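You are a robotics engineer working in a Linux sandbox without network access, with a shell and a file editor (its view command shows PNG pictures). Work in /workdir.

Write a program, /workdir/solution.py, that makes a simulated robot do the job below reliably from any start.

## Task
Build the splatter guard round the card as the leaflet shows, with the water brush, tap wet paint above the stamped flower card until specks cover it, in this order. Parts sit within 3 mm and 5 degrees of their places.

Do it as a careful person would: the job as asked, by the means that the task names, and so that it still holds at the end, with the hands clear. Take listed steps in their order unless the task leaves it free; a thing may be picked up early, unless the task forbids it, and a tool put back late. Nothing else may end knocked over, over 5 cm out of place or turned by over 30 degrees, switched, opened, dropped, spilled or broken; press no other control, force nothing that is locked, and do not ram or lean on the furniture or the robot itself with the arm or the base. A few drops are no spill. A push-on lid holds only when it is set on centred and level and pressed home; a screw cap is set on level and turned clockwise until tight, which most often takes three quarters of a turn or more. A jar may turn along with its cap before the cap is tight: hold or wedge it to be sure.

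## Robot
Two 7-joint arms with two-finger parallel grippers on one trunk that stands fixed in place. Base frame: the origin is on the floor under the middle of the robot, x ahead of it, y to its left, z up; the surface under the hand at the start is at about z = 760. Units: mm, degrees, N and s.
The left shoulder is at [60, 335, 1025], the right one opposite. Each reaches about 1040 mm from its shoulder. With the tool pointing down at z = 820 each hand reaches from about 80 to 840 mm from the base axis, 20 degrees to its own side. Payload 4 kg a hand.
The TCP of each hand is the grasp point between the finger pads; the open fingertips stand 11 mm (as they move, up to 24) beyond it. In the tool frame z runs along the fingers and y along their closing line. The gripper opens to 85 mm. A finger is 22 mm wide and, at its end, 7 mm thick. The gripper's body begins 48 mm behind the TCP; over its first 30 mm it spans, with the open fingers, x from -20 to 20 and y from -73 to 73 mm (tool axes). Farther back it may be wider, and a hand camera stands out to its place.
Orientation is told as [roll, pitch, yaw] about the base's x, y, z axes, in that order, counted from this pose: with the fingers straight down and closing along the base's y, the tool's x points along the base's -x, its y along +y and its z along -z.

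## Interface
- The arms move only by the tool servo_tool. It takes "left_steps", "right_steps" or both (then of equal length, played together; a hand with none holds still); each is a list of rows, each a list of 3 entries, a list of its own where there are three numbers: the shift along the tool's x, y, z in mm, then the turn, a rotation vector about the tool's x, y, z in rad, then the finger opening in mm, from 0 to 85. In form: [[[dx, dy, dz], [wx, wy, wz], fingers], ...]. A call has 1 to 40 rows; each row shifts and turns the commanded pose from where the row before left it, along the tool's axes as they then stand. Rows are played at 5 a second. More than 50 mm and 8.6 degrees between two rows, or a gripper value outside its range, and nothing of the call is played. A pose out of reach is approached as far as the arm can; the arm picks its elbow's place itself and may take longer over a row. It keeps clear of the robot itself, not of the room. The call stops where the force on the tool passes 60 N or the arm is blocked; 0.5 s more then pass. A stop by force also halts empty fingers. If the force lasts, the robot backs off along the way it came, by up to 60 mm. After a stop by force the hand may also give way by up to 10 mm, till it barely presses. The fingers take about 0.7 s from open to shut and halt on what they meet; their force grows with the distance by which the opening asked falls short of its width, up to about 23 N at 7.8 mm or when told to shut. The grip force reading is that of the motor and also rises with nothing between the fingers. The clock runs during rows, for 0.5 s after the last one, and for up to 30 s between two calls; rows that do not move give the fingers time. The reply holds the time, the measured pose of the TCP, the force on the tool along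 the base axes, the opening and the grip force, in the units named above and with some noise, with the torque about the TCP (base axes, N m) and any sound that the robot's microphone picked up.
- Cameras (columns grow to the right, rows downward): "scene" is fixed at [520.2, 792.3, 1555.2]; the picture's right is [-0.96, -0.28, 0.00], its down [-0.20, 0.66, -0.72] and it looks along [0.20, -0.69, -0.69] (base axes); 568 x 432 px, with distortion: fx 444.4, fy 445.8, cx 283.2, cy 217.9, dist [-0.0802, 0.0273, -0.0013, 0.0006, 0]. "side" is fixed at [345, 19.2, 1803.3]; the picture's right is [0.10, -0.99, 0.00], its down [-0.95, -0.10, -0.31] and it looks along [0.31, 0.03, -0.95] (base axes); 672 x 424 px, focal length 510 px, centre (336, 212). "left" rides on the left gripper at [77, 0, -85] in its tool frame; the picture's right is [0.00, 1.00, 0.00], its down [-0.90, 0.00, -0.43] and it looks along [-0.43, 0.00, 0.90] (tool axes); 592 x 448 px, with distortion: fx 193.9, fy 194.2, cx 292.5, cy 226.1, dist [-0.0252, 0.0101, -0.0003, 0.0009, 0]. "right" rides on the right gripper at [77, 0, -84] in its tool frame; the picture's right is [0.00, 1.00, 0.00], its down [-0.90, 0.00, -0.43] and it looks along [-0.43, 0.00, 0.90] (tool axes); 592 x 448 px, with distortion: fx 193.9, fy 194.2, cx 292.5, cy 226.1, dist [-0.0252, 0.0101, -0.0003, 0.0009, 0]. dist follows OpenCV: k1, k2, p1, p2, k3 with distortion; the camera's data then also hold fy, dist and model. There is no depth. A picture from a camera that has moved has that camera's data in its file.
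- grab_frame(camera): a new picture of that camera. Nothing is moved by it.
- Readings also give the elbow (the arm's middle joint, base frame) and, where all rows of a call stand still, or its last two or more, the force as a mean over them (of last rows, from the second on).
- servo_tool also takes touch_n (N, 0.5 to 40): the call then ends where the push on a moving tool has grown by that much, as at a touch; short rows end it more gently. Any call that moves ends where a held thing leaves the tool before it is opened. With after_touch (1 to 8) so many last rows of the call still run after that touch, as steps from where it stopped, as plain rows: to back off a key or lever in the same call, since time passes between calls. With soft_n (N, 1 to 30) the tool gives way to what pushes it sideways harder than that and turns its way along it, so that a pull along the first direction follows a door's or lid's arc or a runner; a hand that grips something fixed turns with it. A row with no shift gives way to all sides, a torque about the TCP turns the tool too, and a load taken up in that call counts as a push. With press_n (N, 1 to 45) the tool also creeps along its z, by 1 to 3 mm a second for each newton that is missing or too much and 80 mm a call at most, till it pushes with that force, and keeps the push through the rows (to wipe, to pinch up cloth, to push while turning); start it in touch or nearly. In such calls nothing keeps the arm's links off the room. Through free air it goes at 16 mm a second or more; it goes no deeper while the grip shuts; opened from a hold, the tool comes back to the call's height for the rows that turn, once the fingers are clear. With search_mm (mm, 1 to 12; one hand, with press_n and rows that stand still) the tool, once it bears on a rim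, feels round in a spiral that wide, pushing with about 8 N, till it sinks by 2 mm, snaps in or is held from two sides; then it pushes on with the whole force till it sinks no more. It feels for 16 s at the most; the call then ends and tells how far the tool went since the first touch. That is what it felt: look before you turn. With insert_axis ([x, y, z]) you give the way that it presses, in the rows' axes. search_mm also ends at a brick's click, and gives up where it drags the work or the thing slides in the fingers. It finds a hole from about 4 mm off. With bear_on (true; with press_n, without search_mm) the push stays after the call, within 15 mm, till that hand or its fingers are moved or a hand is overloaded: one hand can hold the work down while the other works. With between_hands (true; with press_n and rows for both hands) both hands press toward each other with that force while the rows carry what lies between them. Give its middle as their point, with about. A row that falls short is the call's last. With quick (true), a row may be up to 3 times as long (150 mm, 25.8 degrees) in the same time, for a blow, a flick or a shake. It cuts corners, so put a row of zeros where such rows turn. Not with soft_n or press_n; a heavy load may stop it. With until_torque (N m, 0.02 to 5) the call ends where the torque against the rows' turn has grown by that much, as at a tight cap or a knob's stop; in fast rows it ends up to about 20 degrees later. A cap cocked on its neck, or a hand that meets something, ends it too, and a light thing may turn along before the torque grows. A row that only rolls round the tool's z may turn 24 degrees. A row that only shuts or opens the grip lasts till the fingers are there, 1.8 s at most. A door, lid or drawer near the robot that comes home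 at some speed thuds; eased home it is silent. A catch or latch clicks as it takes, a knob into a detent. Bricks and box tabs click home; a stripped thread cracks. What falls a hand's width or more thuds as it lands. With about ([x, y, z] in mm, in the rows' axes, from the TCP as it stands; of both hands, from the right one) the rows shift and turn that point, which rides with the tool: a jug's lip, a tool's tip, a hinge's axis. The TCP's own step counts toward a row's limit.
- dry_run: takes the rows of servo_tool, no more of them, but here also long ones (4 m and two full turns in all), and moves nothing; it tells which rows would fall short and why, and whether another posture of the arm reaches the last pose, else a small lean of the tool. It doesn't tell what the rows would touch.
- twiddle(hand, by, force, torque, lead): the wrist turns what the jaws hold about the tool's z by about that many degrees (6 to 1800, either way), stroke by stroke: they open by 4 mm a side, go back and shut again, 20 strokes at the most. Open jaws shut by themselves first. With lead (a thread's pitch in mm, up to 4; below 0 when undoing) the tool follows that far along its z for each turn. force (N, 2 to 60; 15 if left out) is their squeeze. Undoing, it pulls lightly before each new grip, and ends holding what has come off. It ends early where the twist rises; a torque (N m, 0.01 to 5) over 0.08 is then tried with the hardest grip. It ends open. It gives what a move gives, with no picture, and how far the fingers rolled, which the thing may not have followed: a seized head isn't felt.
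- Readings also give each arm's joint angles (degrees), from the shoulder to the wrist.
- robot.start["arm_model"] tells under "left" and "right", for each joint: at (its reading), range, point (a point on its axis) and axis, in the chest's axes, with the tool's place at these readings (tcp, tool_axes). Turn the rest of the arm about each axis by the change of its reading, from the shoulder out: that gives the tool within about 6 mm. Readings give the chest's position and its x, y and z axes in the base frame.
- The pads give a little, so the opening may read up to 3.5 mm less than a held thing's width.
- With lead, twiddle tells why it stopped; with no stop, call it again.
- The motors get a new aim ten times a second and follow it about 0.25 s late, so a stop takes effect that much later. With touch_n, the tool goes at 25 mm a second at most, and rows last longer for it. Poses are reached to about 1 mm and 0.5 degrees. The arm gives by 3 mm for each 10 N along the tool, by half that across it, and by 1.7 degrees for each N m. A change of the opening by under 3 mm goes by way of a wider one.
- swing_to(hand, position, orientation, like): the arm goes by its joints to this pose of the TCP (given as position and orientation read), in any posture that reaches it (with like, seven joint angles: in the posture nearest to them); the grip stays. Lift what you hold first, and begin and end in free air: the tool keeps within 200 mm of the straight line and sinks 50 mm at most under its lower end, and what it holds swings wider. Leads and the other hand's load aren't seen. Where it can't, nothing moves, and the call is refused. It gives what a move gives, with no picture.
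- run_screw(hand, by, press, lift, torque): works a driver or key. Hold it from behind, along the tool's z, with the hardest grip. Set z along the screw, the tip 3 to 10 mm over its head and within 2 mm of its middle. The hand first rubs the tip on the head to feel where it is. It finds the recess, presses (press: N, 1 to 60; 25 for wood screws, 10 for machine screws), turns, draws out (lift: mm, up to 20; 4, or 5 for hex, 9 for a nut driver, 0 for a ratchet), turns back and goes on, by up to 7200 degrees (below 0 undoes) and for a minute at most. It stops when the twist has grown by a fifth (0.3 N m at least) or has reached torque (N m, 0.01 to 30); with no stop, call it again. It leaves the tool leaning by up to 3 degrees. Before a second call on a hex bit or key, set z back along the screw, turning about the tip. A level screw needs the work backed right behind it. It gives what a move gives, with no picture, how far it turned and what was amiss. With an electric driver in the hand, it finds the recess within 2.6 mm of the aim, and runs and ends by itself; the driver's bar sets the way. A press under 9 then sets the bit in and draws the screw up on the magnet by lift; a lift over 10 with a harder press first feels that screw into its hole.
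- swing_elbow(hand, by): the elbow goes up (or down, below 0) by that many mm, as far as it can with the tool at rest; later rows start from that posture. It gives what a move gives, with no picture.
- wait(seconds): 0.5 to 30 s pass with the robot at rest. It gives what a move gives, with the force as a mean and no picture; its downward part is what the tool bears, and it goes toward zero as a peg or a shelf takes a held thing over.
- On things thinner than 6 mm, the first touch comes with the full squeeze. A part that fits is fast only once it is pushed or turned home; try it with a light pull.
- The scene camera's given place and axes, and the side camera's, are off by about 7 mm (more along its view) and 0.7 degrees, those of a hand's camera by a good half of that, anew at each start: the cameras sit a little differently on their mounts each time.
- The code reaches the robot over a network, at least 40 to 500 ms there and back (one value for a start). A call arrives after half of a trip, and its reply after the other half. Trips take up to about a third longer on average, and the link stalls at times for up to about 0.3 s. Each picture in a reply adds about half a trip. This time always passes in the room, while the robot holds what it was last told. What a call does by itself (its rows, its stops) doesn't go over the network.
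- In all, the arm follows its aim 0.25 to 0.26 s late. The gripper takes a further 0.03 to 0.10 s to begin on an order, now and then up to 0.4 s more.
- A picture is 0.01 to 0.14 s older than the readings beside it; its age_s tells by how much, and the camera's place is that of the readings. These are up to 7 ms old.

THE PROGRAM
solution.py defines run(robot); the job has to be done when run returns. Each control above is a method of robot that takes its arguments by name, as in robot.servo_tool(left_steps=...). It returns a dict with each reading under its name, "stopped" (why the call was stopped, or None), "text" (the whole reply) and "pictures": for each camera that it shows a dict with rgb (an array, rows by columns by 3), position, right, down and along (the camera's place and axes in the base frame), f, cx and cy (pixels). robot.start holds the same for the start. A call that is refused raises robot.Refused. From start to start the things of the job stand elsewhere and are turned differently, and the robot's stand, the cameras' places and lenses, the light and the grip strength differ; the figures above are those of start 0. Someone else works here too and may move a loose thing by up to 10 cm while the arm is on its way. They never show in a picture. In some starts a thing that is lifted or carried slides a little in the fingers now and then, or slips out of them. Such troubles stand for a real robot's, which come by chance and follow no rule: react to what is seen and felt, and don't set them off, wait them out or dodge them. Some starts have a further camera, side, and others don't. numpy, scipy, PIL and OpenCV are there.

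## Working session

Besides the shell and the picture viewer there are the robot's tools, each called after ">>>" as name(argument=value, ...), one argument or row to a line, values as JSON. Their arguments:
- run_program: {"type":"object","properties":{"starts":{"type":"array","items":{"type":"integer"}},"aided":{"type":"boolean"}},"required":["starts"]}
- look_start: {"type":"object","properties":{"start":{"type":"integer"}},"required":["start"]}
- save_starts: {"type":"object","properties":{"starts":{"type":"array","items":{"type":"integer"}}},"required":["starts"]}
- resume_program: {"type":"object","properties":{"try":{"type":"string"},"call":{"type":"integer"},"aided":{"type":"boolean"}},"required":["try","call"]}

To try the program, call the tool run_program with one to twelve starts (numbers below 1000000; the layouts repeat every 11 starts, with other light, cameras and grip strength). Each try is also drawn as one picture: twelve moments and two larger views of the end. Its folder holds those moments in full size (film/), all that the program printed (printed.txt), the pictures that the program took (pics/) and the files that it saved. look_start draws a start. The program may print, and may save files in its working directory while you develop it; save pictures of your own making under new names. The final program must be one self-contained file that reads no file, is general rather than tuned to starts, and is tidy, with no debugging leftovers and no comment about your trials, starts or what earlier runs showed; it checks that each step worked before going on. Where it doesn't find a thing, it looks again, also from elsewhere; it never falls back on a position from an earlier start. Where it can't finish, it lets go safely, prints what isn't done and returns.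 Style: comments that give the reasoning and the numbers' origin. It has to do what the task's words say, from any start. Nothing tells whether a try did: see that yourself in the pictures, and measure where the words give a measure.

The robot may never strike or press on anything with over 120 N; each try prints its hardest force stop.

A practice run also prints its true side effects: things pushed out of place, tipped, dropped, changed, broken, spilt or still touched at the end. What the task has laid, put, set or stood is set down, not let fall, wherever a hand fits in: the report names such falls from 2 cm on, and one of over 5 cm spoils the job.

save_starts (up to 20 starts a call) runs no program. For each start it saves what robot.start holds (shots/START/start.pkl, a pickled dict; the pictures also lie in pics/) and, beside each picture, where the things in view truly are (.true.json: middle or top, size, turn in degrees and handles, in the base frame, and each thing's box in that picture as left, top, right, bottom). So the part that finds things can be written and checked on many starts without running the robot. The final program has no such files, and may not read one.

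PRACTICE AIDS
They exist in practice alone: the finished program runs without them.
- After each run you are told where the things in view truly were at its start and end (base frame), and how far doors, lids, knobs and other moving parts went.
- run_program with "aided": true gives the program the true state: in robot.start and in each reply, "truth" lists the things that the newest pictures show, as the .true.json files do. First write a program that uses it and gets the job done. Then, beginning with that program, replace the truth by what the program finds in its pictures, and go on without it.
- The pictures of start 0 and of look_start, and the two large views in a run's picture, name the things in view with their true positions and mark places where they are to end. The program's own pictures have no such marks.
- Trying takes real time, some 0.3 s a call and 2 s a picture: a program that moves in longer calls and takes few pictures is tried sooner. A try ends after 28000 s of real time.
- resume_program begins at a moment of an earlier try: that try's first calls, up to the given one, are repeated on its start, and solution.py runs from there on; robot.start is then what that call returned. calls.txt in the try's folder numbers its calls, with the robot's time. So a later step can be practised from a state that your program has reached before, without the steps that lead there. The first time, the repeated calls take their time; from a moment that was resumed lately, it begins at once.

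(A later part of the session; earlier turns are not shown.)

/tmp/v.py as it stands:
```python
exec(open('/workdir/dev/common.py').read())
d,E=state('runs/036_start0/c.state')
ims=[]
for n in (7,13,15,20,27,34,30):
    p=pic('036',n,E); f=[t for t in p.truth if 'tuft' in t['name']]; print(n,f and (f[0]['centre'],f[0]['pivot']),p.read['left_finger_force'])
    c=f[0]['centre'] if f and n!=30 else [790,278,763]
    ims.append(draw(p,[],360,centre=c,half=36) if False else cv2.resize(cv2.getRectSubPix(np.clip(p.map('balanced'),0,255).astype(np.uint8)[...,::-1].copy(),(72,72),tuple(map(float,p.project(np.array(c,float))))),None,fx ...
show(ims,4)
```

```bash
cd /workdir; cat runs/084_start254/printed.txt; echo ------; cat runs/084_start257/printed.txt; echo; tail -60 runs/084_start257/calls.txt | cut -c1-220
```

```text
Done: finding the things.
Done: building the guard.
Mishap: the brush left the left hand.
Mishap: the rod has shifted, so the grasp is to be chosen anew.
Mishap: the post is not to be found.
Mishap: the post is not to be found.
Giving up: the post is not to be found. Not done: spattering the card, the last check of the guard.
------
Done: finding the things.
Done: building the guard.
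Mishap: the brush left the left hand.
Giving up: the brush is not to be found. Not done: spattering the card, the last check of the guard.

255 492.4 s servo_tool
256 492.5 s grab_frame
257 496.1 s servo_tool
258 496.2 s grab_frame
259 503.6 s servo_tool
260 503.7 s grab_frame
261 507.4 s servo_tool
262 507.4 s grab_frame
263 511.1 s servo_tool
264 511.2 s grab_frame
265 514.8 s servo_tool
266 514.9 s grab_frame
267 521.5 s servo_tool
268 521.6 s grab_frame
269 525.2 s servo_tool
270 525.3 s grab_frame
271 528.9 s servo_tool
272 529.0 s grab_frame
273 532.7 s servo_tool
274 532.8 s grab_frame
275 541.3 s servo_tool
276 541.4 s grab_frame
277 545.0 s servo_tool
278 545.1 s grab_frame
279 548.7 s servo_tool
280 548.8 s grab_frame
281 552.5 s servo_tool
282 552.5 s grab_frame
283 560.5 s servo_tool
284 560.6 s grab_frame
285 564.2 s servo_tool
286 564.3 s grab_frame
287 568.0 s servo_tool
288 568.0 s grab_frame
289 571.7 s servo_tool
290 571.7 s grab_frame
291 580.0 s servo_tool
292 580.0 s grab_frame
293 583.7 s servo_tool
294 583.8 s grab_frame
295 587.4 s servo_tool
296 587.5 s grab_frame
297 591.1 s servo_tool
298 591.2 s grab_frame
299 600.7 s servo_tool
300 600.8 s grab_frame
301 604.4 s servo_tool
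302 604.5 s grab_frame
303 608.1 s servo_tool
304 608.2 s grab_frame
305 611.9 s servo_tool
306 611.9 s grab_frame
307 619.2 s servo_tool
308 619.3 s grab_frame
309 622.9 s servo_tool
310 623.0 s grab_frame
311 626.6 s servo_tool
312 626.7 s grab_frame
313 630.4 s servo_tool
314 630.4 s grab_frame
```

```bash
cd /workdir; sed -n 150,240p runs/084_start257/calls.txt | paste - - - | cut -c1-200; ls runs/084_start257/film; ls runs/084_start257/pics | tr '\n' ' '; cat src/60_bench*
```

```text
150 295.1 s grab_frame	151 297.8 s servo_tool	152 300.0 s servo_tool
153 304.8 s servo_tool	154 306.4 s servo_tool	155 306.5 s grab_frame
156 306.6 s grab_frame	157 308.6 s servo_tool	158 309.8 s servo_tool
159 311.0 s servo_tool	160 313.6 s servo_tool	161 313.7 s grab_frame
162 313.8 s grab_frame	163 317.9 s servo_tool	164 322.7 s servo_tool
165 325.6 s servo_tool	166 330.4 s swing_to	167 333.1 s servo_tool
168 333.2 s grab_frame	169 334.4 s servo_tool	170 337.0 s servo_tool
171 338.2 s servo_tool	172 339.4 s servo_tool	173 340.6 s servo_tool
174 342.3 s servo_tool	175 346.0 s servo_tool	176 350.4 s servo_tool
177 350.5 s grab_frame	178 350.6 s grab_frame	179 352.1 s servo_tool
180 354.6 s servo_tool	181 355.8 s servo_tool	182 357.0 s servo_tool
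183 358.2 s servo_tool	184 359.4 s servo_tool	185 361.0 s servo_tool
186 364.9 s servo_tool	187 368.4 s servo_tool	188 368.4 s grab_frame
189 368.6 s grab_frame	190 375.2 s servo_tool	191 377.5 s servo_tool
192 379.3 s servo_tool	193 380.5 s servo_tool	194 383.1 s servo_tool
195 383.1 s grab_frame	196 383.4 s grab_frame	197 387.9 s servo_tool
198 388.9 s swing_to	199 394.0 s servo_tool	200 394.0 s grab_frame
201 395.3 s servo_tool	202 397.9 s servo_tool	203 399.1 s servo_tool
204 400.2 s servo_tool	205 401.6 s servo_tool	206 403.4 s servo_tool
207 408.1 s servo_tool	208 412.1 s servo_tool	209 412.2 s grab_frame
210 412.3 s grab_frame	211 414.9 s servo_tool	212 417.1 s servo_tool
213 418.2 s servo_tool	214 418.3 s grab_frame	215 418.4 s grab_frame
216 420.4 s servo_tool	217 423.0 s servo_tool	218 423.1 s grab_frame
219 423.2 s grab_frame	220 427.9 s servo_tool	221 428.0 s grab_frame
222 428.2 s grab_frame	223 431.7 s servo_tool	224 436.3 s servo_tool
225 436.4 s grab_frame	226 437.6 s servo_tool	227 440.4 s servo_tool
228 441.6 s servo_tool	229 442.8 s servo_tool	230 443.8 s servo_tool
231 445.3 s servo_tool	232 447.1 s servo_tool	233 451.6 s servo_tool
234 455.6 s servo_tool	235 455.7 s grab_frame	236 455.8 s grab_frame
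237 457.4 s servo_tool	238 459.9 s servo_tool	239 460.9 s servo_tool
240 462.4 s servo_tool		
00_0s.png
01_28s.png
02_78s.png
03_106s.png
04_135s.png
05_169s.png
06_217s.png
07_273s.png
08_341s.png
09_423s.png
10_525s.png
11_630s.png
000_left.json 000_left.png 000_right.json 000_right.png 000_scene.json 000_scene.png 000_side.json 000_side.png 001_left.json 001_left.png 002_right.json 002_right.png 004_left.json 004_left.png 005_right.json 005_right.png 008_left.json 008_left.png 009_right.json 009_right.png 011_left.json 011_left.png 012_right.json 012_right.png 015_left.json 015_left.png 016_right.json 016_right.png 018_left.json 018_left.png 019_right.json 019_right.png 022_left.json 022_left.png 023_right.json 023_right.png 025_left.json 025_left.png 026_right.json 026_right.png 029_right.json 029_right.png 031_right.json 031_right.png 034_right.json 034_right.png 036_right.json 036_right.png 041_left.json 041_left.png 050_left.json 050_left.png 051_right.json 051_right.png 060_left.json 060_left.png 061_right.json 061_right.png 065_left.json 065_left.png 075_left.json 075_left.png 076_right.json 076_right.png 098_left.json 098_left.png 099_right.json 099_right.png 105_right.json 105_right.png 113_left.json 113_left.png 114_right.json 114_right.png 128_left.json 128_left.png 129_right.json 129_right.png 138_left.json 138_left.png 139_right.json 139_right.png 145_left.json 145_left.png 155_left.json 155_left.png 156_right.json 156_right.png 160_left.json 160_left.png 161_right.json 161_right.png 166_left.json 166_left.png 167_right.json 167_right.png 170_left.json 170_left.png 178_left.json 178_left.png 179_right.json 179_right.png 185_left.json 185_left.png 186_right.json 186_right.png 191_left.json 191_left.png 192_right.json 192_right.png 199_right.json 199_right.png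 209_left.json 209_left.png 210_right.json 210_right.png 221_left.json 221_left.png 222_right.json 222_right.png 229_left.json 229_left.png 230_right.json 230_right.png 234_left.json 234_left.png 244_left.json 244_left.png 245_right.json 245_right.png 249_left.json 249_left.png 250_right.json 250_right.png 254_left.json 254_left.png 255_right.json 255_right.png 257_left.json 257_left.png 258_right.json 258_right.png 261_right.json 261_right.png 272_left.json 272_left.png 273_right.json 273_right.png 290_left.json 290_left.png 292_left.json 292_left.png 294_left.json 294_left.png 297_left.json 297_left.png 299_left.json 299_left.png 301_left.json 301_left.png 303_left.json 303_left.png 305_left.json 305_left.png 307_left.json 307_left.png 310_left.json 310_left.png 312_left.json 312_left.png 314_left.json 314_left.png 316_left.json 316_left.png 318_left.json 318_left.png 320_left.json 320_left.png 322_left.json 322_left.png 325_left.json 325_left.png 327_left.json 327_left.png 329_left.json 329_left.png 331_left.json 331_left.png 333_left.json 333_left.png 335_left.json 335_left.png 337_left.json 337_left.png 340_left.json 340_left.png 342_right.json 342_right.png 344_right.json 344_right.png 346_right.json 346_right.png 348_right.json 348_right.png 350_left.json 350_left.png 353_left.json 353_left.png 355_left.json 355_left.png 357_left.json 357_left.png 

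# ---------------------------------------------------------------- handling things

SLIDE = 22      # how far a thing may slide in the fingers and still be held: the width of a pad
# Ways to a goal: straight there, or that far over its higher end and drawn back that far toward the robot.
DETOURS = [(None, 0), (0, 0), (30, 0), (60, 0), (30, 80), (100, 0), (100, 80), (60, 160), (150, 0), (150, 160)]


class Thing:
    """A shape at pose T: in the base frame, or in the tool frame of the hand that holds it."""

    def __init__(self, shape, T):
        self.shape, self.T = shape, T
        self.hand = self.grasp = None
        self.lost = False       # then T is only where it was last
        self.failures = 0


@functools.lru_cache(maxsize=None)
def hand_skin(opening):
    return skin(hand_boxes(opening, 2), 11.0)


def cheapest(costs, n):
    return sorted((c for c in costs if c[0] < 50), key=first)[:n]


def meeting(spot, clearance, left, right):
    """Cost and pose of a thing at which the two hands can both have their grasp on it."""
    if any(gap(a.T @ shift(z=-back), hand_boxes(a.width + 16, 3), apply(b.T, hand_skin(b.width))) < clearance
           for back in (0, 35) for a, b in ((left, right), (right, left))):
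        return np.inf, None
    # The hands point at each other across the robot's middle, and both a little ahead or down.
    own = jaws((0, 0, 0), left.T[:3, 2] + right.T[:3, 2] + 0.01 * left.T[:3, 0], right.T[:3, 2] - left.T[:3, 2])
    best = np.inf, None
    for pitch, roll, ahead in itertools.product((0, 30, 60), (-25, 0, 25), (0, 70)):
        H = shift(*spot) @ shift(ahead) @ turn(X, roll) @ jaws((0, 0, 0), slant(pitch), Y) @ inv(own)
        cost = strain("left", H @ left.T) + strain("right", H @ right.T) + ahead / 700
        cost += sum(10 * max((H @ g.T)[2, 2] + 0.2, 0) for g in (left, right))     # no hand from below
        best = min(best, (cost, H), key=first)
    return best


class Bench(Arms):
    """The arms among the things on the table."""

    def __init__(self, robot):
        super().__init__(robot)
        self.things = []
        self.home = self.board = None       # home: the rail's pose at the start
        self.light = 11.4       # 1.6 short of the brush's width gives about 5 N

    def add(self, shape, T):
        self.things.append(Thing(shape, T))
        return self.things[-1]

    def where(self, thing):
        return self.measured(thing.hand) @ thing.T if thing.hand else thing.T

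    def load(self, hand):
        return next((thing for thing in self.things if thing.hand == hand), None)

    def floor(self, place):
        """The height of the board, the mat or the table there. The mat reaches 304 and 234 from the rail's middle."""
        if self.board and np.abs(apply(inv(self.board.T), place)[:2]).max() < 115:
            return BOARD_TOP
        x, y, _ = apply(inv(self.home), place)
        return MAT if x > -304 and y > -234 else TABLE

    def screens(self, *but):
        """What may hide a thing from a camera."""
        return [(self.where(t), t.shape.cores) for t in self.things
                if t not in but and not t.lost and t.shape not in (LEAFLET, CARD)]

    # ------------------------------------------------------------ keeping clear

    def obstacles(self, hand, *but, other_hand=True):
        """Points on all that this hand could run into."""
        holders = (None, OTHER[hand]) if other_hand else (None,)
        clouds = [apply(self.where(t), t.shape.skin) for t in self.things
                  if t not in but and not t.lost and t.shape is not CARD and t.hand in holders]
        if other_hand:
            clouds.append(apply(self.aim[OTHER[hand]], hand_skin(round(self.opening(OTHER[hand])))))
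        return np.vstack(clouds)

    def room(self, T, opening, points, load=None, slide=SLIDE):
        """The least distance of a hand at T, and of its load, from the points and the table."""
        bodies = [(T, hand_boxes(round(opening)))]
        if load:        # as it hangs, and as it would after a slide down the pads
            bodies += [(T @ shift(-k * T[2, 0], 0, -k * T[2, 2]) @ load.T, load.shape.boxes) for k in (0, slide)]
        return min(min(gap(U, boxes, points), lowest(U, boxes) - self.floor(U[:3, 3])) for U, boxes in bodies)

    def route(self, hand, goal):
        """The lowest way to the goal that stays 15 clear of everything, or as clear as its ends are."""
        start, points, load = self.aim[hand], self.obstacles(hand), self.load(hand)
        opening = self.opening(hand) if load else self.order[hand]
        ends = [(T[:3, 3], self.room(T, opening, points, load)) for T in (start, goal)]
        best = -np.inf, None
        for up, back in DETOURS:
            way = [goal]
            if up is not None:
                top, near = max(start[2, 3], goal[2, 3]) + up, max(start[0, 3], goal[0, 3]) - back
                way = [shift(min(near - T[0, 3], 0), 0, top - T[2, 3]) @ T for T in (start, goal)] + way
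            spare = np.inf
            for T, _, _ in self.path(hand, way, 25, 8)[1:]:
                need = min([15] + [room - 1 + 0.1 * np.linalg.norm(T[:3, 3] - at) for at, room in ends])
                spare = min(spare, self.room(T, opening, points, load) - need, 3 - min(strain(hand, T), 10))
                if spare <= best[0]:
                    break
            best = max(best, (spare, way), key=first)
            if spare >= 0:
                break
        log("  tight route", hand, best[0]) if best[0] < 0 else None
        if best[0] < -12:
            raise Trouble(f"the {hand} hand has no clear way")
        return best[1]

    def move(self, hand, *way, **options):
        """A move that nothing should stop."""
        stopped = self.go(hand, *way, **options)
        self.check_holds()
        if stopped:
            raise Trouble(f"the {hand} hand was stopped: {stopped}")

    def check_holds(self):
        for hand in OTHER:
            thing = self.load(hand)
            if thing and (self.opening(hand) < 1 or self.last[hand + "_finger_force"] < 1.2):
                # The call ends a few rows after the loss, so the thing fell farther back on the way.
                back = (self.came_from[hand] - self.measured(hand))[:2, 3]
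                back = unit(back) * min(np.linalg.norm(back) / 2, 160)
                thing.T, thing.hand, thing.lost = shift(*back) @ self.where(thing), None, True
                self.go(hand, self.order[hand] + 6)
                raise Trouble(f"the {thing.shape.name} left the {hand} hand")

    def travel(self, hand, goal, opening=None):
        """The arm picks its own elbow, which can wander down to the table or run a joint to its end."""
        for remedy in (None, self.raise_elbow, self.park):
            if remedy:
                remedy(hand)
            try:
                way = self.route(hand, goal)
            except Trouble:     # the other hand may be what blocks it
                self.park(OTHER[hand])
                way = self.route(hand, goal)
            self.move(hand, *way, *([] if opening is None else [opening]), *REST)
            if max(apart(goal, self.measured(hand))) < 6:
                if self.last[hand + "_elbow"][2] < TABLE + 280:
                    self.raise_elbow(hand)
                return
        raise Trouble(f"the {hand} arm does not reach")

    def standpoint(self, hand, poses, opening, clearance):
        """The first of the poses that is clear and easy for the arm, else the easiest clear one, else None."""
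        points, load = self.obstacles(hand), self.load(hand)
        for T in sorted(poses, key=lambda T: max(strain(hand, T), 0.6)):
            if strain(hand, T) < 1.3 and self.room(T, opening, points, load) > clearance:
                return T
        return None

    def park(self, hand):
        """To free air on the hand's own side, where the arm can swing back to its usual posture."""
        side, twist = np.sign(SHOULDER[hand][1]), np.clip(self.twist[hand], -60, 60)
        spot = tool((450, 480 * side, 1000), 10, 0, twist)
        self.move(hand, *self.route(hand, spot), HOLD)
        if not self.untangle(hand):
            # A wrist that is the wrong way round rights itself if it is straightened and the elbow raised.
            self.move(hand, *self.route(hand, tool((550, 480 * side, 1000), 45, 15 * side, twist)), HOLD)
            self.raise_elbow(hand, 400)
            self.move(hand, *self.route(hand, spot), HOLD)

    def make_way(self, hand):
        if self.aim[hand][1, 3] * np.sign(SHOULDER[hand][1]) < 400:
            self.park(hand)

    def settle(self, hand, goal, tolerance=0.7):
        """Each move ends a little off, so repeat it until the fingers stand evenly round the goal."""
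        for _ in range(4):
            off = np.abs(apply(inv(goal), self.measured(hand)[:3, 3]))
            if off[1] < tolerance and off.max() < 2 * tolerance:
                break
            self.move(hand, goal, *REST)

    # ------------------------------------------------------------ choosing grasps

    def fitness(self, hand, T, grasp, points, lift):
        """The cost of standing at T with this grasp, coming in along the fingers and going up; inf if it can't."""
        if T[2, 2] > 0.05:
            return np.inf
        height = min(lowest(T, hand_boxes(w)) for w in (grasp.width, grasp.opening)) - self.floor(apply(T, 15 * Z))
        cost = max(strain(hand, T), strain(hand, shift(z=lift) @ T)) if height > 0.5 else np.inf
        if cost > 1.3:
            return np.inf
        boxes = hand_boxes(grasp.opening, 3)
        room = min(gap(T @ shift(z=-back), boxes, points) for back in (0, 25, 55))
        return cost + max(8 - room, 0) / 5 + max(5 - height, 0) / 5 if room > 1 else np.inf

    def pick_cost(self, hand, thing, grasp, points):
        """Where other things stand close, the fingers go in less wide open."""
< truncated lines 244-260 >
..., other_hand=False)
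        for height in range(860, 1000, 20):
            H = self.meeting(thing, taker, grasp, held, 2, height)[1]
            if H is None:
                raise Trouble(f"the {thing.shape.name} sits badly in the hand")
            if all(self.room(H @ g.T, g.opening, points, load) > 20 for g, load in ((held, thing), (grasp, None))):
                break
        self.make_way(taker)
        self.travel(thing.hand, H @ held.T)

    def plan(self, thing, ends, last):
        """The cheapest chain of (hand, grasp) that leaves the thing in the hand `last`.

        `ends` gives the cost of each grasp for what is to be done next. An arm near
        the end of a joint costs 1, a change of hands 1.5, and over 12 is not worth a try.
        """
        every, other = GRASPS[thing.shape], OTHER[last]
        starts = {hand: [] for hand in OTHER}
        if thing.hand:
            starts[thing.hand] = [(0.0, thing.grasp._replace(T=inv(thing.T), plain=inv(thing.T)))]
        else:
            points = self.obstacles(last, thing, other_hand=False)
            ground = min(self.floor(thing.T[:3, 3]), lowest(thing.T, thing.shape.boxes) + 1)
            points = points[points[:, 2] > ground + 0.5]
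            starts = {hand: cheapest([self.pick_cost(hand, thing, g, points) for g in every], 150) for hand in OTHER}
        plains = {id(g.plain): g for g in every + [g for _, g in starts[last] if thing.hand]}
        final = {key: ends(g) for key, g in plains.items()}
        finals = cheapest([(final[id(g.plain)] + g.cost, g) for g in every if not g.feel], 48)
        best = min([(cost + final[id(g.plain)], [g]) for cost, g in starts[last]] + [(12.0, [])], key=first)

        def hand_over(best, chains):
            longer = [(a + b + 1.5, [*chain, end]) for a, chain in chains for b, end in finals]
            for cost, chain in sorted(longer, key=first):
                if cost < best[0]:
                    best = min(best, (cost + self.meeting(thing, last, chain[-1], chain[-2])[0], chain), key=first)
            return best

        best = hand_over(best, [(cost, [g]) for cost, g in starts[other]])
        for cost, g in starts[last][:4] if best[0] > 6 else []:     # to the other hand and back
            chains = [(cost + 1.5 + m.cost + self.meeting(thing, other, m, g)[0], [g, m]) for m in every if not m.feel]
            best = hand_over(best, cheapest(chains, 8))
        if not best[1]:
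            if not thing.hand:
                self.drag_clear(thing)
            raise Trouble(f"no hand can get at the {thing.shape.name}")
        log("plan", thing.shape.name, best[0], [(brief(g.T), g.opening) for g in best[1]])
        chain = [g._replace(plain=g.T) for g in best[1][:-1]] + best[1][-1:]      # only the last grasp renames
        return list(zip((last, other, last)[-len(chain):], chain))[bool(thing.hand):]

    # ------------------------------------------------------------ measuring things again

    def confirm(self, thing, pictures):
        """Measure a thing that lies still, or learn that someone has moved it."""
        # Moved along its length, it would still fit by its long edges.
        length = thing.shape.boxes[:, 1, 0].max()
        moved = [thing.T @ shift(x) for x in 8 * np.arange(-length // 8, length // 8 + 1)]
        T, score = refit(thing.shape, thing.T, moved, pictures, (2, 2, 0.2, 0.1, 0.1, 2), self.screens(thing))
        if score < 0.73 * thing.shape.proof:
            thing.lost = True
            raise Trouble(f"the {thing.shape.name} is not where it was")
        thing.T = T

    def inspect(self, thing, pictures):
        """Measure a held thing: it can slide over the pads and pivot between them."""
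        hand = self.measured(thing.hand)
        # Held by two edges, it can also rock; the pads' faces keep anything else square.
        rocks = thing.grasp.width > 50 or thing.grasp.width == 26
        freedom = (1, 0.1, 1, 1 if rocks else 0.1, 1, 0.1)
        # Rival poses, in steps of 7 mm and 7 degrees: first the likely ones, then all.
        likely = [(x, 0, z, 0, a, 0) for x, z, a in itertools.product((-1, 0, 1), repeat=3)]
        likely += [(*(-k * unit(hand[2, :3] * (1, 0, 1))), 0, 0, 0) for k in (2, 3, 4)]
        likely += [(0, 0, 0, k, 0, 0) for k in (-3, -2, -1, 1, 2, 3) if rocks]
        for steps in (likely, itertools.product(range(-2, 3), [0], range(-2, 4), [0], range(-4, 5), [0])):
            slid = [hand @ shift(z=12) @ nudge(7 * np.array(step)) @ shift(z=-12) @ thing.T for step in steps]
            T, score = refit(thing.shape, self.where(thing), slid, pictures, freedom, self.screens(thing), hand[:3, :3])
            if score > (0.35 if thing.shape is BRUSH else 0.58):    # the brush's clear barrel shows few edges
                break
        if score < 0.3:
            raise Trouble(f"the {thing.shape.name} can't be made out in the {thing.hand} hand")
        # The fingers hide most of a post, so it is known better from where it stood.
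        if thing.shape is not POST or max(apart(T, self.where(thing))) > 1.2:
            thing.T = inv(hand) @ T

    # ------------------------------------------------------------ taking hold and letting go

    def pinch(self, hand):
        """Hold the brush with about 5.5 N: much more pumps water from its barrel, less lets it creep out.

        The left hand sets this by feel. The right one holds the stiff head, which is 1 mm thinner.
        """
        # The opening goes in steps of 0.3, each worth up to 4 N, so ever more is let pass on the light side.
        for slack in (1.2, 1.3, 1.6, 2, 3):
            order = self.light - (hand == "right")
            self.go(hand, order + 4.6, order, *REST)    # from 3 mm or less, the fingers would chatter at full force
            excess = self.last[hand + "_finger_force"] - 5.5
            log("  pinch", hand, self.light, excess + 5.5, self.opening(hand))
            if -slack < excess < 1 or excess < -4.3 or hand == "right":
                break
            self.light = float(np.clip(self.light + excess / 5, 10.3, 11.8))
        return excess > -4.3

    def grip(self, hand, thing, grasp):
        """Close the fingers, which stand round the thing, and open those of the hand that had it."""
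        giver, T = thing.hand, self.where(thing) @ grasp.T
        self.settle(hand, T)
        if grasp.feel:      # nearly shut first, as the fingertips swing down while they close
            self.move(hand, grasp.width + 6)
            self.touch(hand, 9 * T[:3, 2], 2)
        stood = self.measured(hand)
        if thing.shape is BRUSH:
            self.move(hand, 20.5)     # by steps, as the pads' impact also pumps
            held = self.pinch(hand)
        else:
            self.go(hand, 0, 0)
            held = max(grasp.width - 4.5, 1) < self.opening(hand) < grasp.width + (6 if giver else 3.5)
        if not held:
            thing.lost = giver is None
            raise Trouble(f"the fingers missed the {thing.shape.name}")
        # The pads centre and square the thing; along them it stays as it stood.
        thing.T = nudge(as_nudge(inv(stood) @ T) * [1, 0, 1, 0, 1, 0]) @ inv(grasp.plain)
        thing.hand, thing.grasp = hand, grasp
        if giver:
            self.go(giver, min(self.opening(giver) + 16, 85), HOLD)     # a thing that settles may be told as lost
            self.check_holds()

    def take(self, hand, thing, grasp):
        """Come in along the fingers and grip a thing that lies still or is held out by the other hand."""
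        giver = thing.hand
        expected = self.where(thing)
        self.travel(hand, expected @ grasp.T @ shift(z=-55), grasp.opening)
        if not giver and self.wrist_bend(hand) < 0:     # it has come down the wrong way round
            self.park(hand)
            self.travel(hand, expected @ grasp.T @ shift(z=-55))
        if giver:
            self.inspect(thing, [self.look(hand), self.look(giver)])
        else:
            self.confirm(thing, [self.look(hand)])
        if max(apart(expected, self.where(thing))) > 8:
            raise Trouble(f"the {thing.shape.name} has shifted, so the grasp is to be chosen anew")
        T = self.where(thing) @ grasp.T
        self.move(hand, T @ shift(z=-40), step=12)
        if self.go(hand, T, *REST, step=5, touch_n=8) and apart(T, self.measured(hand))[0] > 3:
            thing.lost = giver is None
            raise Trouble(f"the fingers met something on their way to the {thing.shape.name}")
        self.grip(hand, thing, grasp)
        if giver:
            self.move(giver, self.aim[giver] @ shift(z=-70), step=15)

    def lift(self, hand):
        """Straight up, until the load is out of any slot or groove even if it slides."""
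        thing, points = self.load(hand), self.obstacles(hand, other_hand=False)
        free = (up for up in range(20, 80, 10) if gap(shift(z=up) @ self.where(thing), thing.shape.boxes, points) > 4)
        self.move(hand, shift(z=next(free, 80) + SLIDE) @ self.aim[hand], step=8)

    def fetch(self, thing, ends, last="left", lift=True):
        """Get the thing into the hand `last`, by way of the other one if need be."""
        for hand in OTHER:
            if self.wrist_bend(hand) < -25:      # a wrist bent upward may come down the wrong way round
                self.park(hand)
        for hand, grasp in self.plan(thing, ends, last):
            if thing.hand:
                self.offer(thing, hand, grasp)
                self.take(hand, thing, grasp)
            else:
                self.make_way(OTHER[hand])
                self.take(hand, thing, grasp)
                if lift or hand != last:
                    self.lift(hand)

    def release(self, hand):
        thing = self.load(hand)
        thing.T, thing.hand = self.where(thing), None
        self.move(hand, min(thing.grasp.width + 16, 85), HOLD, self.aim[hand] @ shift(z=-50), *REST, step=12)

    def set_down(self, hand, T):
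        """Lower the load from above the pose T until the table takes it, and let go."""
        thing = self.load(hand)
        self.travel(hand, shift(z=SLIDE + 15) @ T @ inv(thing.T))
        with contextlib.suppress(Trouble):
            self.inspect(thing, [self.look(hand)])
        self.move(hand, shift(z=10) @ T @ inv(thing.T), HOLD, step=8)
        self.touch(hand, (0, 0, -12), 2.5)
        self.check_holds()
        self.release(hand)

    # ------------------------------------------------------------ after a mishap

    def back_off(self):
        """Get both hands into free air: an empty one back along its fingers, then a full one straight up."""
        for hand in sorted(OTHER, key=lambda hand: bool(self.load(hand))):
            self.resync(hand)
            with contextlib.suppress(Trouble):
                if self.room(self.aim[hand], self.opening(hand), self.obstacles(hand), self.load(hand)) > 25:
                    continue
                if self.load(hand):
                    self.lift(hand)
                else:
                    opening = min(max(self.order[hand], self.opening(hand) + 6), 85)
                    self.move(hand, opening, HOLD, self.aim[hand] @ shift(z=-55), step=12)

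    def drag(self, thing, motions, opening=0):
        """Press the fingertips on a thing and draw it along, by the first of the motions that a hand has room for."""
        own, points = apply(thing.T, thing.shape.skin), self.obstacles("left", thing, other_hand=False)
        tops = [p for p in own[::5] if own[np.linalg.norm((own - p)[:, :2], axis=1) < 14, 2].max() < p[2] + 5]
        length = thing.shape.skin[:, 0].max()
        spots = [min(tops, key=lambda p: np.linalg.norm(p - apply(thing.T, k * length * X) - 10 * Z))
                 for k in (0, -0.4, 0.4, -0.8, 0.8)]
        thing.lost = True
        for motion, spot, twist, hand in itertools.product(motions, spots, range(-90, 90, 15), OTHER):
            T = tool(spot + fingertip(opening) * Z, twist=wrap(heading(thing.T[:3, 0]) + twist, 180))
            way = [shift(z=50) @ T, T, shift(*(motion @ T - T)[:3, 3] / 2) @ T, motion @ T]
            if all(strain(hand, U) < 1.2 and gap(U, hand_boxes(opening, 3), points) > 3 for U in way):
                log("drag", thing.shape.name, hand, brief(T), brief(motion @ T))
                self.make_way(OTHER[hand])
                self.travel(hand, way[0], opening)
                self.move(hand, shift(z=12) @ T, HOLD, step=10)
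                if self.touch(hand, (0, 0, -18), 2):
                    self.go(hand, motion @ self.aim[hand], step=5, swing=3, press_n=3)      # under what slides the mat
                    self.resync(hand)
                self.move(hand, shift(z=60) @ self.aim[hand], step=10)
                return

    def drag_clear(self, thing):
        """Draw a thing that is hemmed in 70 mm along, where it runs into least and ends up most in the open."""
        points, boxes = self.obstacles("left", thing, other_hand=False), thing.shape.boxes
        points = points[(points[:, 2] > lowest(thing.T, boxes) + 2) & inside(thing.T, boxes, points, 110)]

        def cost(way):
            met = np.any([inside(shift(*(far * way)) @ thing.T, boxes, points) for far in np.arange(6, 70, 2.5)], 0)
            return 5 * met.sum() + inside(shift(*(70 * way)) @ thing.T, boxes, points, 35).sum()

        ways = sorted((bearing(heading(thing.T[:3, 0]) + a) for a in range(0, 360, 30)), key=cost)
        ways = [way for way in ways if thing.T[0, 3] + 70 * way[0] > 400]       # not toward the table's edge
        self.drag(thing, [shift(*(70 * way)) for way in ways[:5]])

    def put_aside(self, hand):
        """Set the load down as it hangs, on a free spot near the robot, to be found and taken anew."""
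        thing, points = self.load(hand), self.obstacles(hand, other_hand=False)
        self.make_way(OTHER[hand])
        poses = []
        for x, y, tilt, twist in itertools.product((430, 380, 500), range(-300, 301, 100), (0, 30, 60), (0, 90, -90)):
            T = tool((x, y, 0), tilt, twist, twist)
            T[2, 3] = self.floor(T[:3, 3]) - min(lowest(T @ thing.T, thing.shape.boxes), lowest(T, hand_boxes(0)) - 4)
            room = min(gap(T, hand_boxes(85), points), gap(T @ thing.T, thing.shape.boxes, points))
            poses.append((40 - room + 20 * strain(hand, T) + 0.5 * (T @ thing.T)[2, 3], T @ thing.T))
        self.set_down(hand, min(poses, key=first)[1])
        thing.lost = True

    def stand_clear(self):
        """End with both hands empty and away from the work."""
        if not self.things:     # they haven't come near the table yet
            return
        self.back_off()
        for hand in OTHER:
            with contextlib.suppress(Trouble, self.robot.Refused):
                if self.load(hand):
                    self.put_aside(hand)
                if self.room(self.aim[hand], self.opening(hand), self.obstacles(hand)) < 35:
                    self.park(hand)
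```

View /workdir/runs/084_start257/film.png

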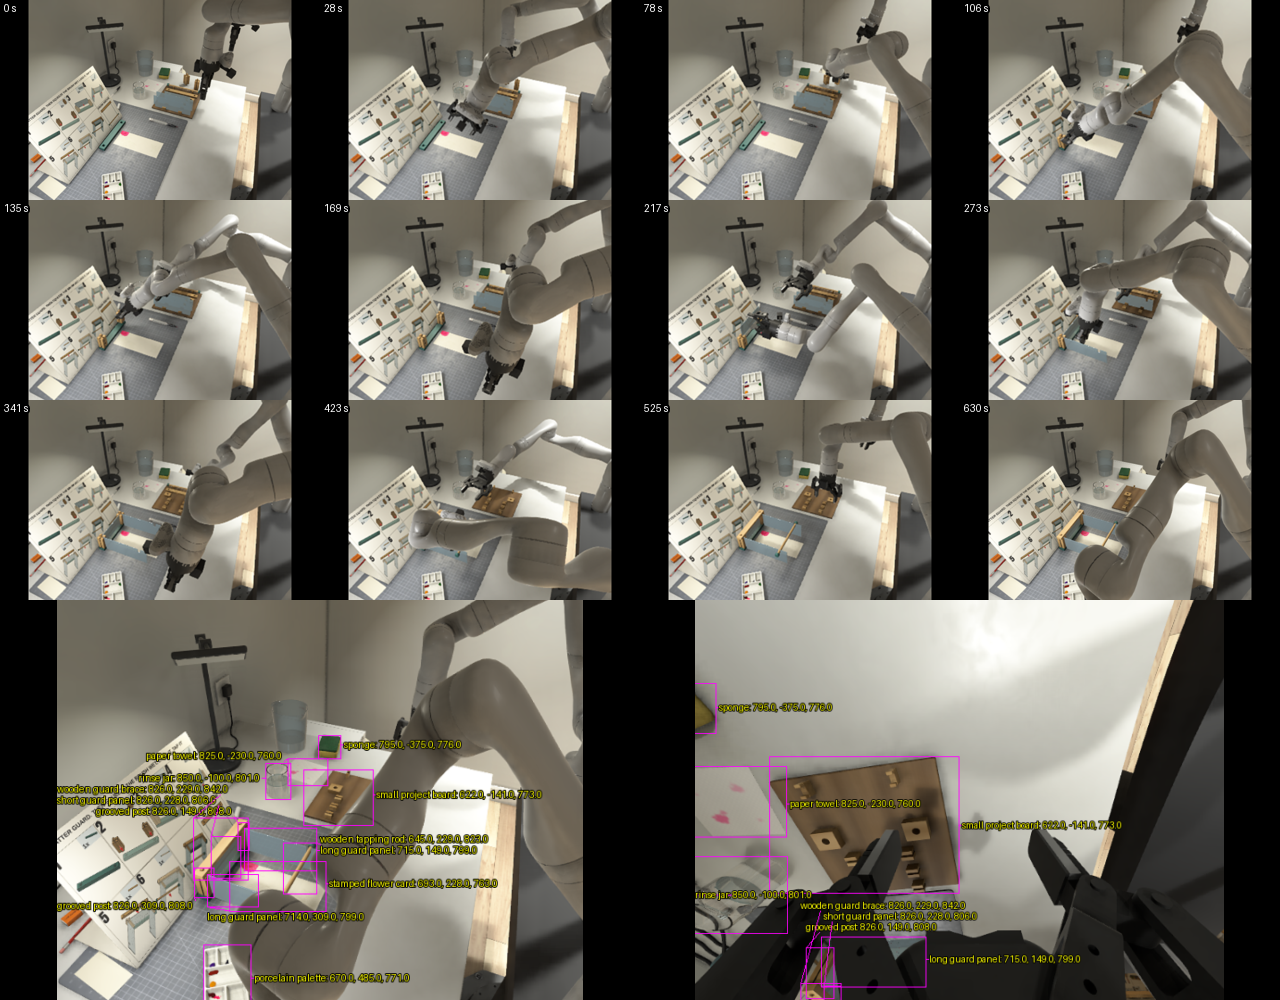

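View /workdir/runs/084_start254/film.png

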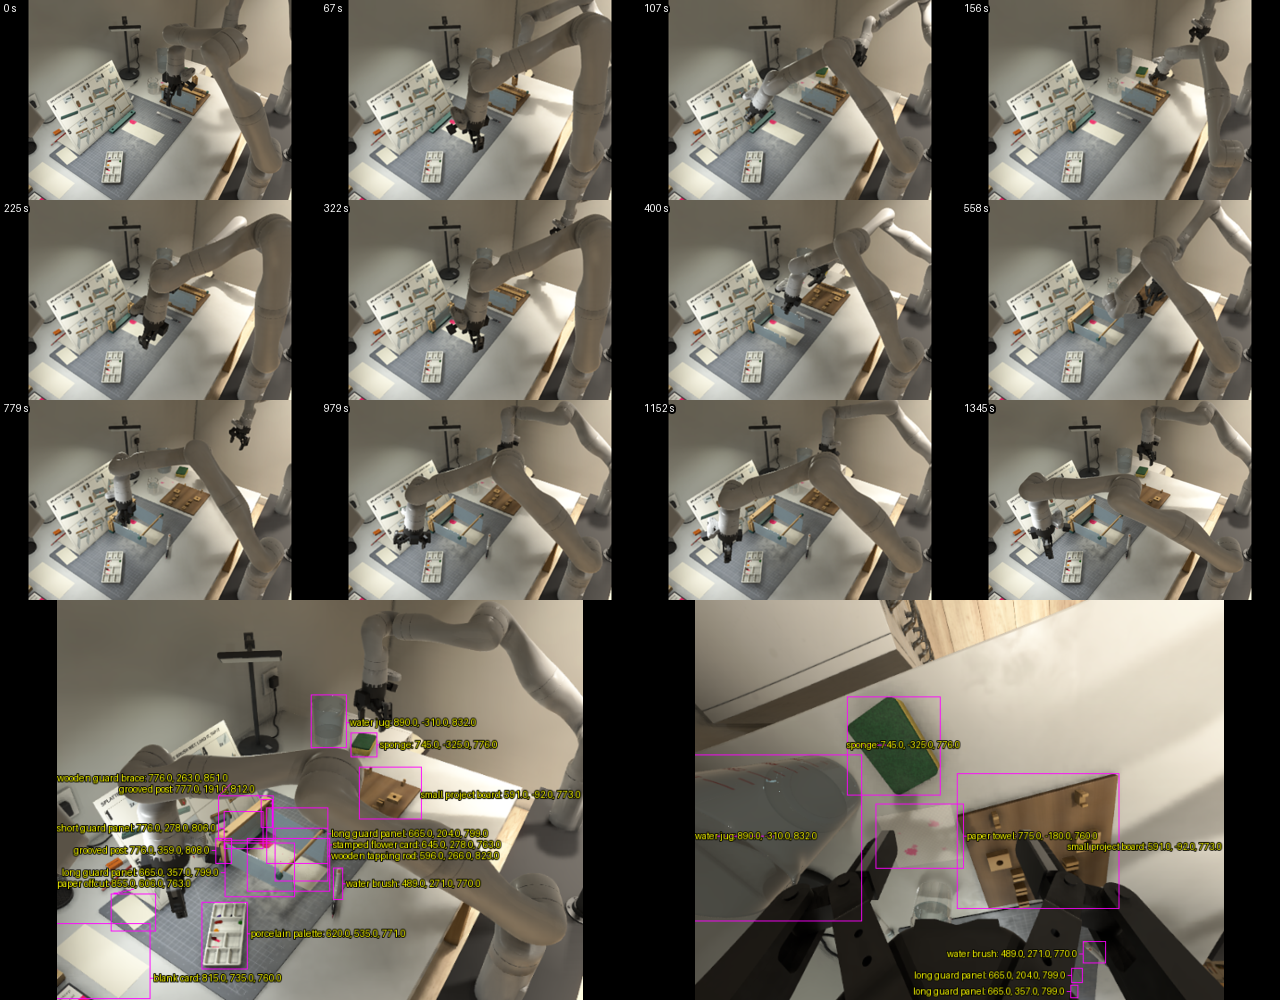

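```bash
cd /workdir; sed -n 236,258p runs/084_start257/calls.txt | paste - - - | cut -c1-200; cat runs/084_start257/pics/273_right.json; echo; sed -n 170,330p runs/084_start254/calls.txt | paste - - - - | sed 's/servo_tool/S/g; s/grab_frame/G/g' | cut -c1-200; ls runs/084_start254/pics | grep png | tr '\n' ' ' | cut -c900-2600; cat dev/v.py; cat dev/devkit.py; cat dev/main_f.py
```

```text
236 455.8 s grab_frame	237 457.4 s servo_tool	238 459.9 s servo_tool
239 460.9 s servo_tool	240 462.4 s servo_tool	241 463.9 s servo_tool
242 465.7 s servo_tool	243 467.3 s servo_tool	244 468.9 s servo_tool
245 470.1 s servo_tool	246 471.7 s servo_tool	247 474.4 s servo_tool
248 475.4 s servo_tool	249 478.3 s servo_tool	250 479.2 s swing_to
251 485.0 s servo_tool	252 485.1 s grab_frame	253 488.7 s servo_tool
254 488.8 s grab_frame	255 492.4 s servo_tool	256 492.5 s grab_frame
257 496.1 s servo_tool	258 496.2 s grab_frame	
{"position": [500.8, -41.1, 977.7], "right": [0.9999, -0.0012, -0.0099], "down": [-0.0059, -0.8736, -0.4866], "along": [-0.0081, 0.4867, -0.8735], "f": 193.9, "cx": 292.5, "cy": 226.1, "fy": 194.2, "dist": [-0.0252, 0.0101, -0.0003, 0.0009, 0], "model": "radial", "age_s": 0.029}
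170 335.9 s S	171 337.9 s S	172 340.9 s S	173 345.1 s S
174 345.3 s G	175 345.6 s G	176 348.5 s S	177 350.8 s S
178 355.8 s S	179 356.0 s G	180 356.4 s G	181 358.6 s S
182 359.9 s S	183 361.3 s S	184 364.0 s S	185 364.2 s G
186 364.6 s G	187 370.0 s S	188 373.1 s S	189 373.4 s G
190 374.8 s S	191 377.8 s S	192 379.1 s S	193 381.0 s S
194 383.4 s S	195 387.6 s S	196 387.8 s G	197 388.1 s G
198 391.0 s S	199 393.3 s S	200 398.3 s S	201 400.0 s S
202 400.3 s G	203 400.6 s G	204 402.7 s S	205 404.0 s S
206 405.4 s S	207 408.1 s S	208 408.4 s G	209 408.7 s G
210 413.0 s S	211 417.9 s S	212 418.2 s G	213 419.6 s S
214 422.4 s S	215 423.7 s S	216 425.0 s S	217 426.4 s S
218 427.7 s S	219 429.7 s S	220 433.3 s S	221 438.1 s S
222 438.3 s G	223 438.6 s G	224 440.4 s S	225 443.1 s S
226 444.7 s S	227 446.0 s S	228 447.8 s S	229 451.9 s S
230 455.5 s S	231 455.7 s G	232 456.1 s G	233 459.1 s S
234 461.6 s S	235 463.6 s S	236 466.3 s S	237 466.6 s G
238 466.9 s G	239 472.2 s S	240 477.6 s S	241 477.9 s G
242 479.5 s S	243 482.3 s S	244 483.6 s S	245 485.0 s S
246 486.3 s S	247 488.2 s S	248 493.2 s S	249 497.4 s S
250 497.6 s G	251 497.9 s G	252 501.0 s S	253 503.4 s S
254 504.9 s S	255 505.1 s G	256 505.5 s G	257 507.6 s S
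258 509.0 s S	259 510.3 s S	260 513.1 s S	261 513.3 s G
262 513.7 s G	263 518.7 s S	264 518.9 s G	265 519.2 s G
266 522.9 s S	267 528.6 s S	268 528.8 s G	269 530.3 s S
270 533.0 s S	271 534.4 s S	272 535.7 s S	273 536.9 s S
274 539.0 s S	275 540.9 s S	276 545.6 s S	277 549.6 s S
278 549.9 s G	279 550.2 s G	280 552.1 s S	281 554.8 s S
282 556.0 s S	283 557.9 s S	284 559.8 s S	285 561.5 s S
286 562.9 s S	287 564.6 s S	288 568.7 s S	289 575.7 s S
290 577.4 s S	291 578.8 s S	292 580.1 s S	293 581.6 s S
294 583.4 s S	295 584.7 s S	296 584.9 s G	297 586.4 s S
298 588.4 s S	299 589.3 s S	300 591.0 s S	301 592.4 s S
302 594.3 s S	303 596.7 s S	304 599.5 s S	305 599.7 s G
306 605.6 s S	307 608.6 s S	308 611.4 s S	309 612.9 s S
310 614.3 s S	311 614.5 s G	312 617.0 s S	313 618.1 s S
314 623.0 s S	315 626.8 s swing_to	316 632.4 s S	317 632.6 s G
318 636.5 s S	319 636.7 s G	320 640.6 s S	321 640.9 s G
322 644.7 s S	323 645.0 s G	324 651.5 s S	325 656.0 s S
326 656.3 s G	327 656.6 s G	328 661.6 s S	329 666.0 s S
330 666.2 s G			
ft.png 268_right.png 273_left.png 274_right.png 278_left.png 288_left.png 289_right.png 293_left.png 294_right.png 299_left.png 300_right.png 302_left.png 303_right.png 307_right.png 317_left.png 318_right.png 336_right.png 346_left.png 352_right.png 359_left.png 361_left.png 363_left.png 365_left.png 369_left.png 370_right.png 373_left.png 375_left.png 377_left.png 379_left.png 387_left.png 389_left.png 391_left.png 393_left.png 395_left.png 403_left.png 404_right.png 408_left.png 409_right.png 413_left.png 414_right.png 418_left.png 421_left.png 422_right.png 425_left.png 427_left.png 429_left.png 431_left.png 434_left.png 436_left.png 438_left.png 440_left.png 444_right.png 446_right.png 448_right.png 450_right.png 453_left.png 455_left.png 457_left.png 459_left.png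 461_right.png 463_right.png 465_right.png 467_right.png 470_left.png 473_left.png 475_left.png 477_left.png 479_right.png 481_right.png 483_right.png 485_right.png 487_left.png 489_left.png 492_left.png 494_left.png 496_left.png 498_left.png 500_left.png 502_left.png 504_left.png 506_left.png 508_left.png 510_left.png 514_right.png 516_right.png 518_right.png 520_right.png 522_left.png 524_left.png 526_left.png 528_left.png 530_right.png 532_right.png 534_right.png 537_right.png 539_left.png 541_left.png 543_left.png 545_left.png 547_right.png 549_right.png 551_right.png 553_right.png 555_left.png 557_left.png 560_left.png 562_left.png 565_left.png 567_left.png 569_left.png 571_left.png 573_left.png 575_left.png 577_left.png 579_left.png 583_right.png 585_right.png 587_right.png 589_right.png 591_left.png 593_left.png 595_left.png 597_left.png 599_right.png 601_right.png 603_right.png 605_right.png 609_left.
import pickle,sys,cv2,numpy as np
ims=[]
for a in sys.argv[1:]:
    if '_' in a: d=a; continue
    r=pickle.load(open(f'/workdir/runs/{d}/p{int(a):03d}.pkl','rb'))
    im=np.ascontiguousarray(np.array(list(r['pictures'].values())[0]['rgb'],np.uint8)[...,::-1]); cv2.putText(im,a,(5,20),0,.7,(0,255,255),2); ims.append(im)
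n=2 if len(ims) in(2,4) else 3
while len(ims)%n and len(ims)>1: ims.append(ims[0]*0)
cv2.imwrite('/workdir/view/a.png',np.vstack([np.hstack(ims[i:i+n]) for i in range(0,len(ims),n)]))

# ==== development only ====
import pickle, time, os
np.set_printoptions(precision=2, suppress=True, linewidth=200)
_LOG = open('log.txt', 'w', buffering=1)
def log(*a):
    print(*[np.round(x, 2) if isinstance(x, float) else x for x in a], file=_LOG)
def brief(T):
    return f"{np.round(T[:3,3],1)} rpy{np.round(Rotation.from_matrix(T[:3,:3]).as_euler('xyz',degrees=True),1)}"
class Spy:
    """logs calls, keeps pictures and the newest truth"""
    def __init__(s, robot):
        s.r, s.start, s.Refused, s.n, s.truth = robot, robot.start, robot.Refused, 0, robot.start.get('truth')
        s.seen = {}; s.read = robot.start; s.c0 = time.process_time()
    def __getattr__(s, name):
        def call(**kw):
            cpu = time.process_time() - s.c0
            try: r = getattr(s.r, name)(**kw)
            except s.Refused as e: log('REFUSED',name,e); raise
            s.n += 1
            s.truth = r.get('truth', s.truth)
            for nm in {t['name'] for t in s.truth or []}: s.seen[nm]=[t for t in s.truth if t['name']==nm]
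            if 't' in r:
                s.read = r
                hs = [h for h in OTHER if h + '_steps' in kw or kw.get('hand') == h] or ['left']
                extra = {k: str(v)[:75 if k=='stopped' else 200] for k, v in r.items() if not k.startswith(('stopped in', 'left_', 'right_', 'chest', 'left joints', 'right joints')) and k not in ('text', 't', 'truth', 'pictures') and v}
                log(f"#{s.n+BASE} t{r['t']}", name if name != 'servo_tool' else '', *[f"{h[0].upper()}{len(kw.get(h+'_steps',[]))} {r[h+'_position']} F{r[h+'_force']} w{r[h+'_gripper_width']}" + (f" q{np.round(r[h+'_joint angles']).astype(int).tolist()} e{r[h+'_elbow'][2]:.0f}" if len(kw.get(h+'_steps',[]))>7 and 'touch_n' not in kw else '') for h in hs], {k: (np.round(np.array(v,float),2).tolist()) for k, v in kw.items() if 'steps' not in k and k!='hand'} or '', extra or '', f'cpu{cpu:.1f}' if cpu > 1 else '')
            elif name == 'grab_frame':
                pickle.dump(dict(r, read={k: v for k, v in s.read.items() if k not in ('pictures', 'truth')}), open(f'p{s.n+BASE:03d}.pkl', 'wb'))
                log(f"#{s.n+BASE} pic {kw['camera']}", f'cpu{cpu:.1f}' if cpu > 1 else '')
            elif 'fall short' in r['text']: log(f'#{s.n}', r['text'])
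            s.c0 = time.process_time()
            return r
        return call
    def true(s, word):
        return [(t['centre'], t.get('yaw'), t.get('tilt'), t.get('foot_top_z'), t.get('now')) for t in s.truth or [] if word in t['name']]
def save(s,name):
    ix=lambda t: None if t is None else s.things.index(t)
    pickle.dump(dict(eyes={h:(e.mount,e.gain) for h,e in s.eyes.items()},things=[dict(vars(t),shape=t.shape.name,grasp=t.grasp and tuple(t.grasp)) for t in s.things],
        refs={k:ix(v) for k,v in vars(s).items() if isinstance(v,Thing)},placed={k:ix(t) for k,t in s.placed.items()},
        rest={k:v for k,v in vars(s).items() if k not in ('robot','last','eyes','things','placed') and not isinstance(v,Thing)},read={k:v for k,v in s.last.items() if k not in('pictures','truth')}),open(f'{name}_{s.robot.n+BASE}.state','wb')); log('SAVED',name,'call',s.robot.n+BASE)
def restore(s,f):
    global BASE
    BASE=int(f.split('_')[-1][:-6])
    d=pickle.load(open(f,'rb')); sh={x.name:x for x in globals().values() if isinstance(x,Shape)}
    for h,e in s.eyes.items(): e.mount,e.gain=d['eyes'][h]
    for v in d['things']:
        t=s.add(None,None); vars(t).update(v,shape=sh[v['shape']],grasp=v['grasp'] and Grasp(*v['grasp']))
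    vars(s).update(d['rest']); vars(s).update({k:s.things[i] for k,i in d['refs'].items()}); s.placed={k:s.things[i] for k,i in d['placed'].items()}
BASE=0
def true_error(s,name):
    tr=getattr(s.robot,'seen',{}); w={POST:'post',SHORT:'short',LONG:'long',BRACE:'brace',ROD:'rod'}[STEPS[name][0]]
    r=tr.get('green guard rail'); c=[t for k,v in tr.items() if w in k for t in v]
    if not(r and c): return ''
    R=level(*r[0]['centre'][:2],777,r[0]['yaw']+90); e=[(apply(inv(R),t['centre'])-PLACES[name][:3,3]-[0,0,1.5*(w=='post')],t['yaw'],t.get('tilt')) for t in c]
    return *min(e,key=lambda x:np.linalg.norm(x[0])),r[0]['centre']
def true_brush(s):
    g=lambda n:[np.array(x['centre']) for x in s.robot.truth or [] if x['name']==n]
    b,f=g('water brush'),g('water brush tuft') or g('water brush head')
    if not(b and f): return ''
    L=inv(s.where(s.brush)); return apply(L,b[0]),apply(L,f[0])
_OLD=np.zeros((0,3))
def log_specks(s,p,frame,pts,counts,shares):
    global _OLD
    now=apply(inv(frame),pts); new=[q for q in now if not len(_OLD) or np.linalg.norm(_OLD-q,axis=1).min()>1.5]; _OLD=np.vstack([_OLD,*new])
    np.save(f'new{s.robot.n+BASE:03d}.npy',np.reshape(new,(-1,3)))
    G=apply(frame,plane_grid(np.arange(125,-125,-.4),np.arange(85,-85,-.4),0))
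    cv2.imwrite(f'card{s.robot.n+BASE:03d}.png',np.clip(sample(p.balanced(),p.project(G),cv2.INTER_CUBIC),0,255).astype(np.uint8)[...,::-1])
    log('  specks',len(now),'new',len(new),'mid',np.median(np.reshape(new or [[0,0,0]],(-1,3)),0)[:2].round(),'sd',np.std(np.reshape(new or [[0,0,0]],(-1,3)),0)[:2].round(),'cells',counts.T.tolist(),'shares',(shares.T*9.9).astype(int).tolist())
def true_thing(s,shape):
    w=shape.name.split()[0]
    return 'TRUE',[(t['centre'],t.get('yaw'),t.get('tilt')) for k,v in getattr(s.robot,'seen',{}).items() if w in k and 'cover' not in k for t in v]
import traceback
_run=run
def run(robot):
    try: _run(Spy(robot))
    except Exception: log(traceback.format_exc()); raise
```

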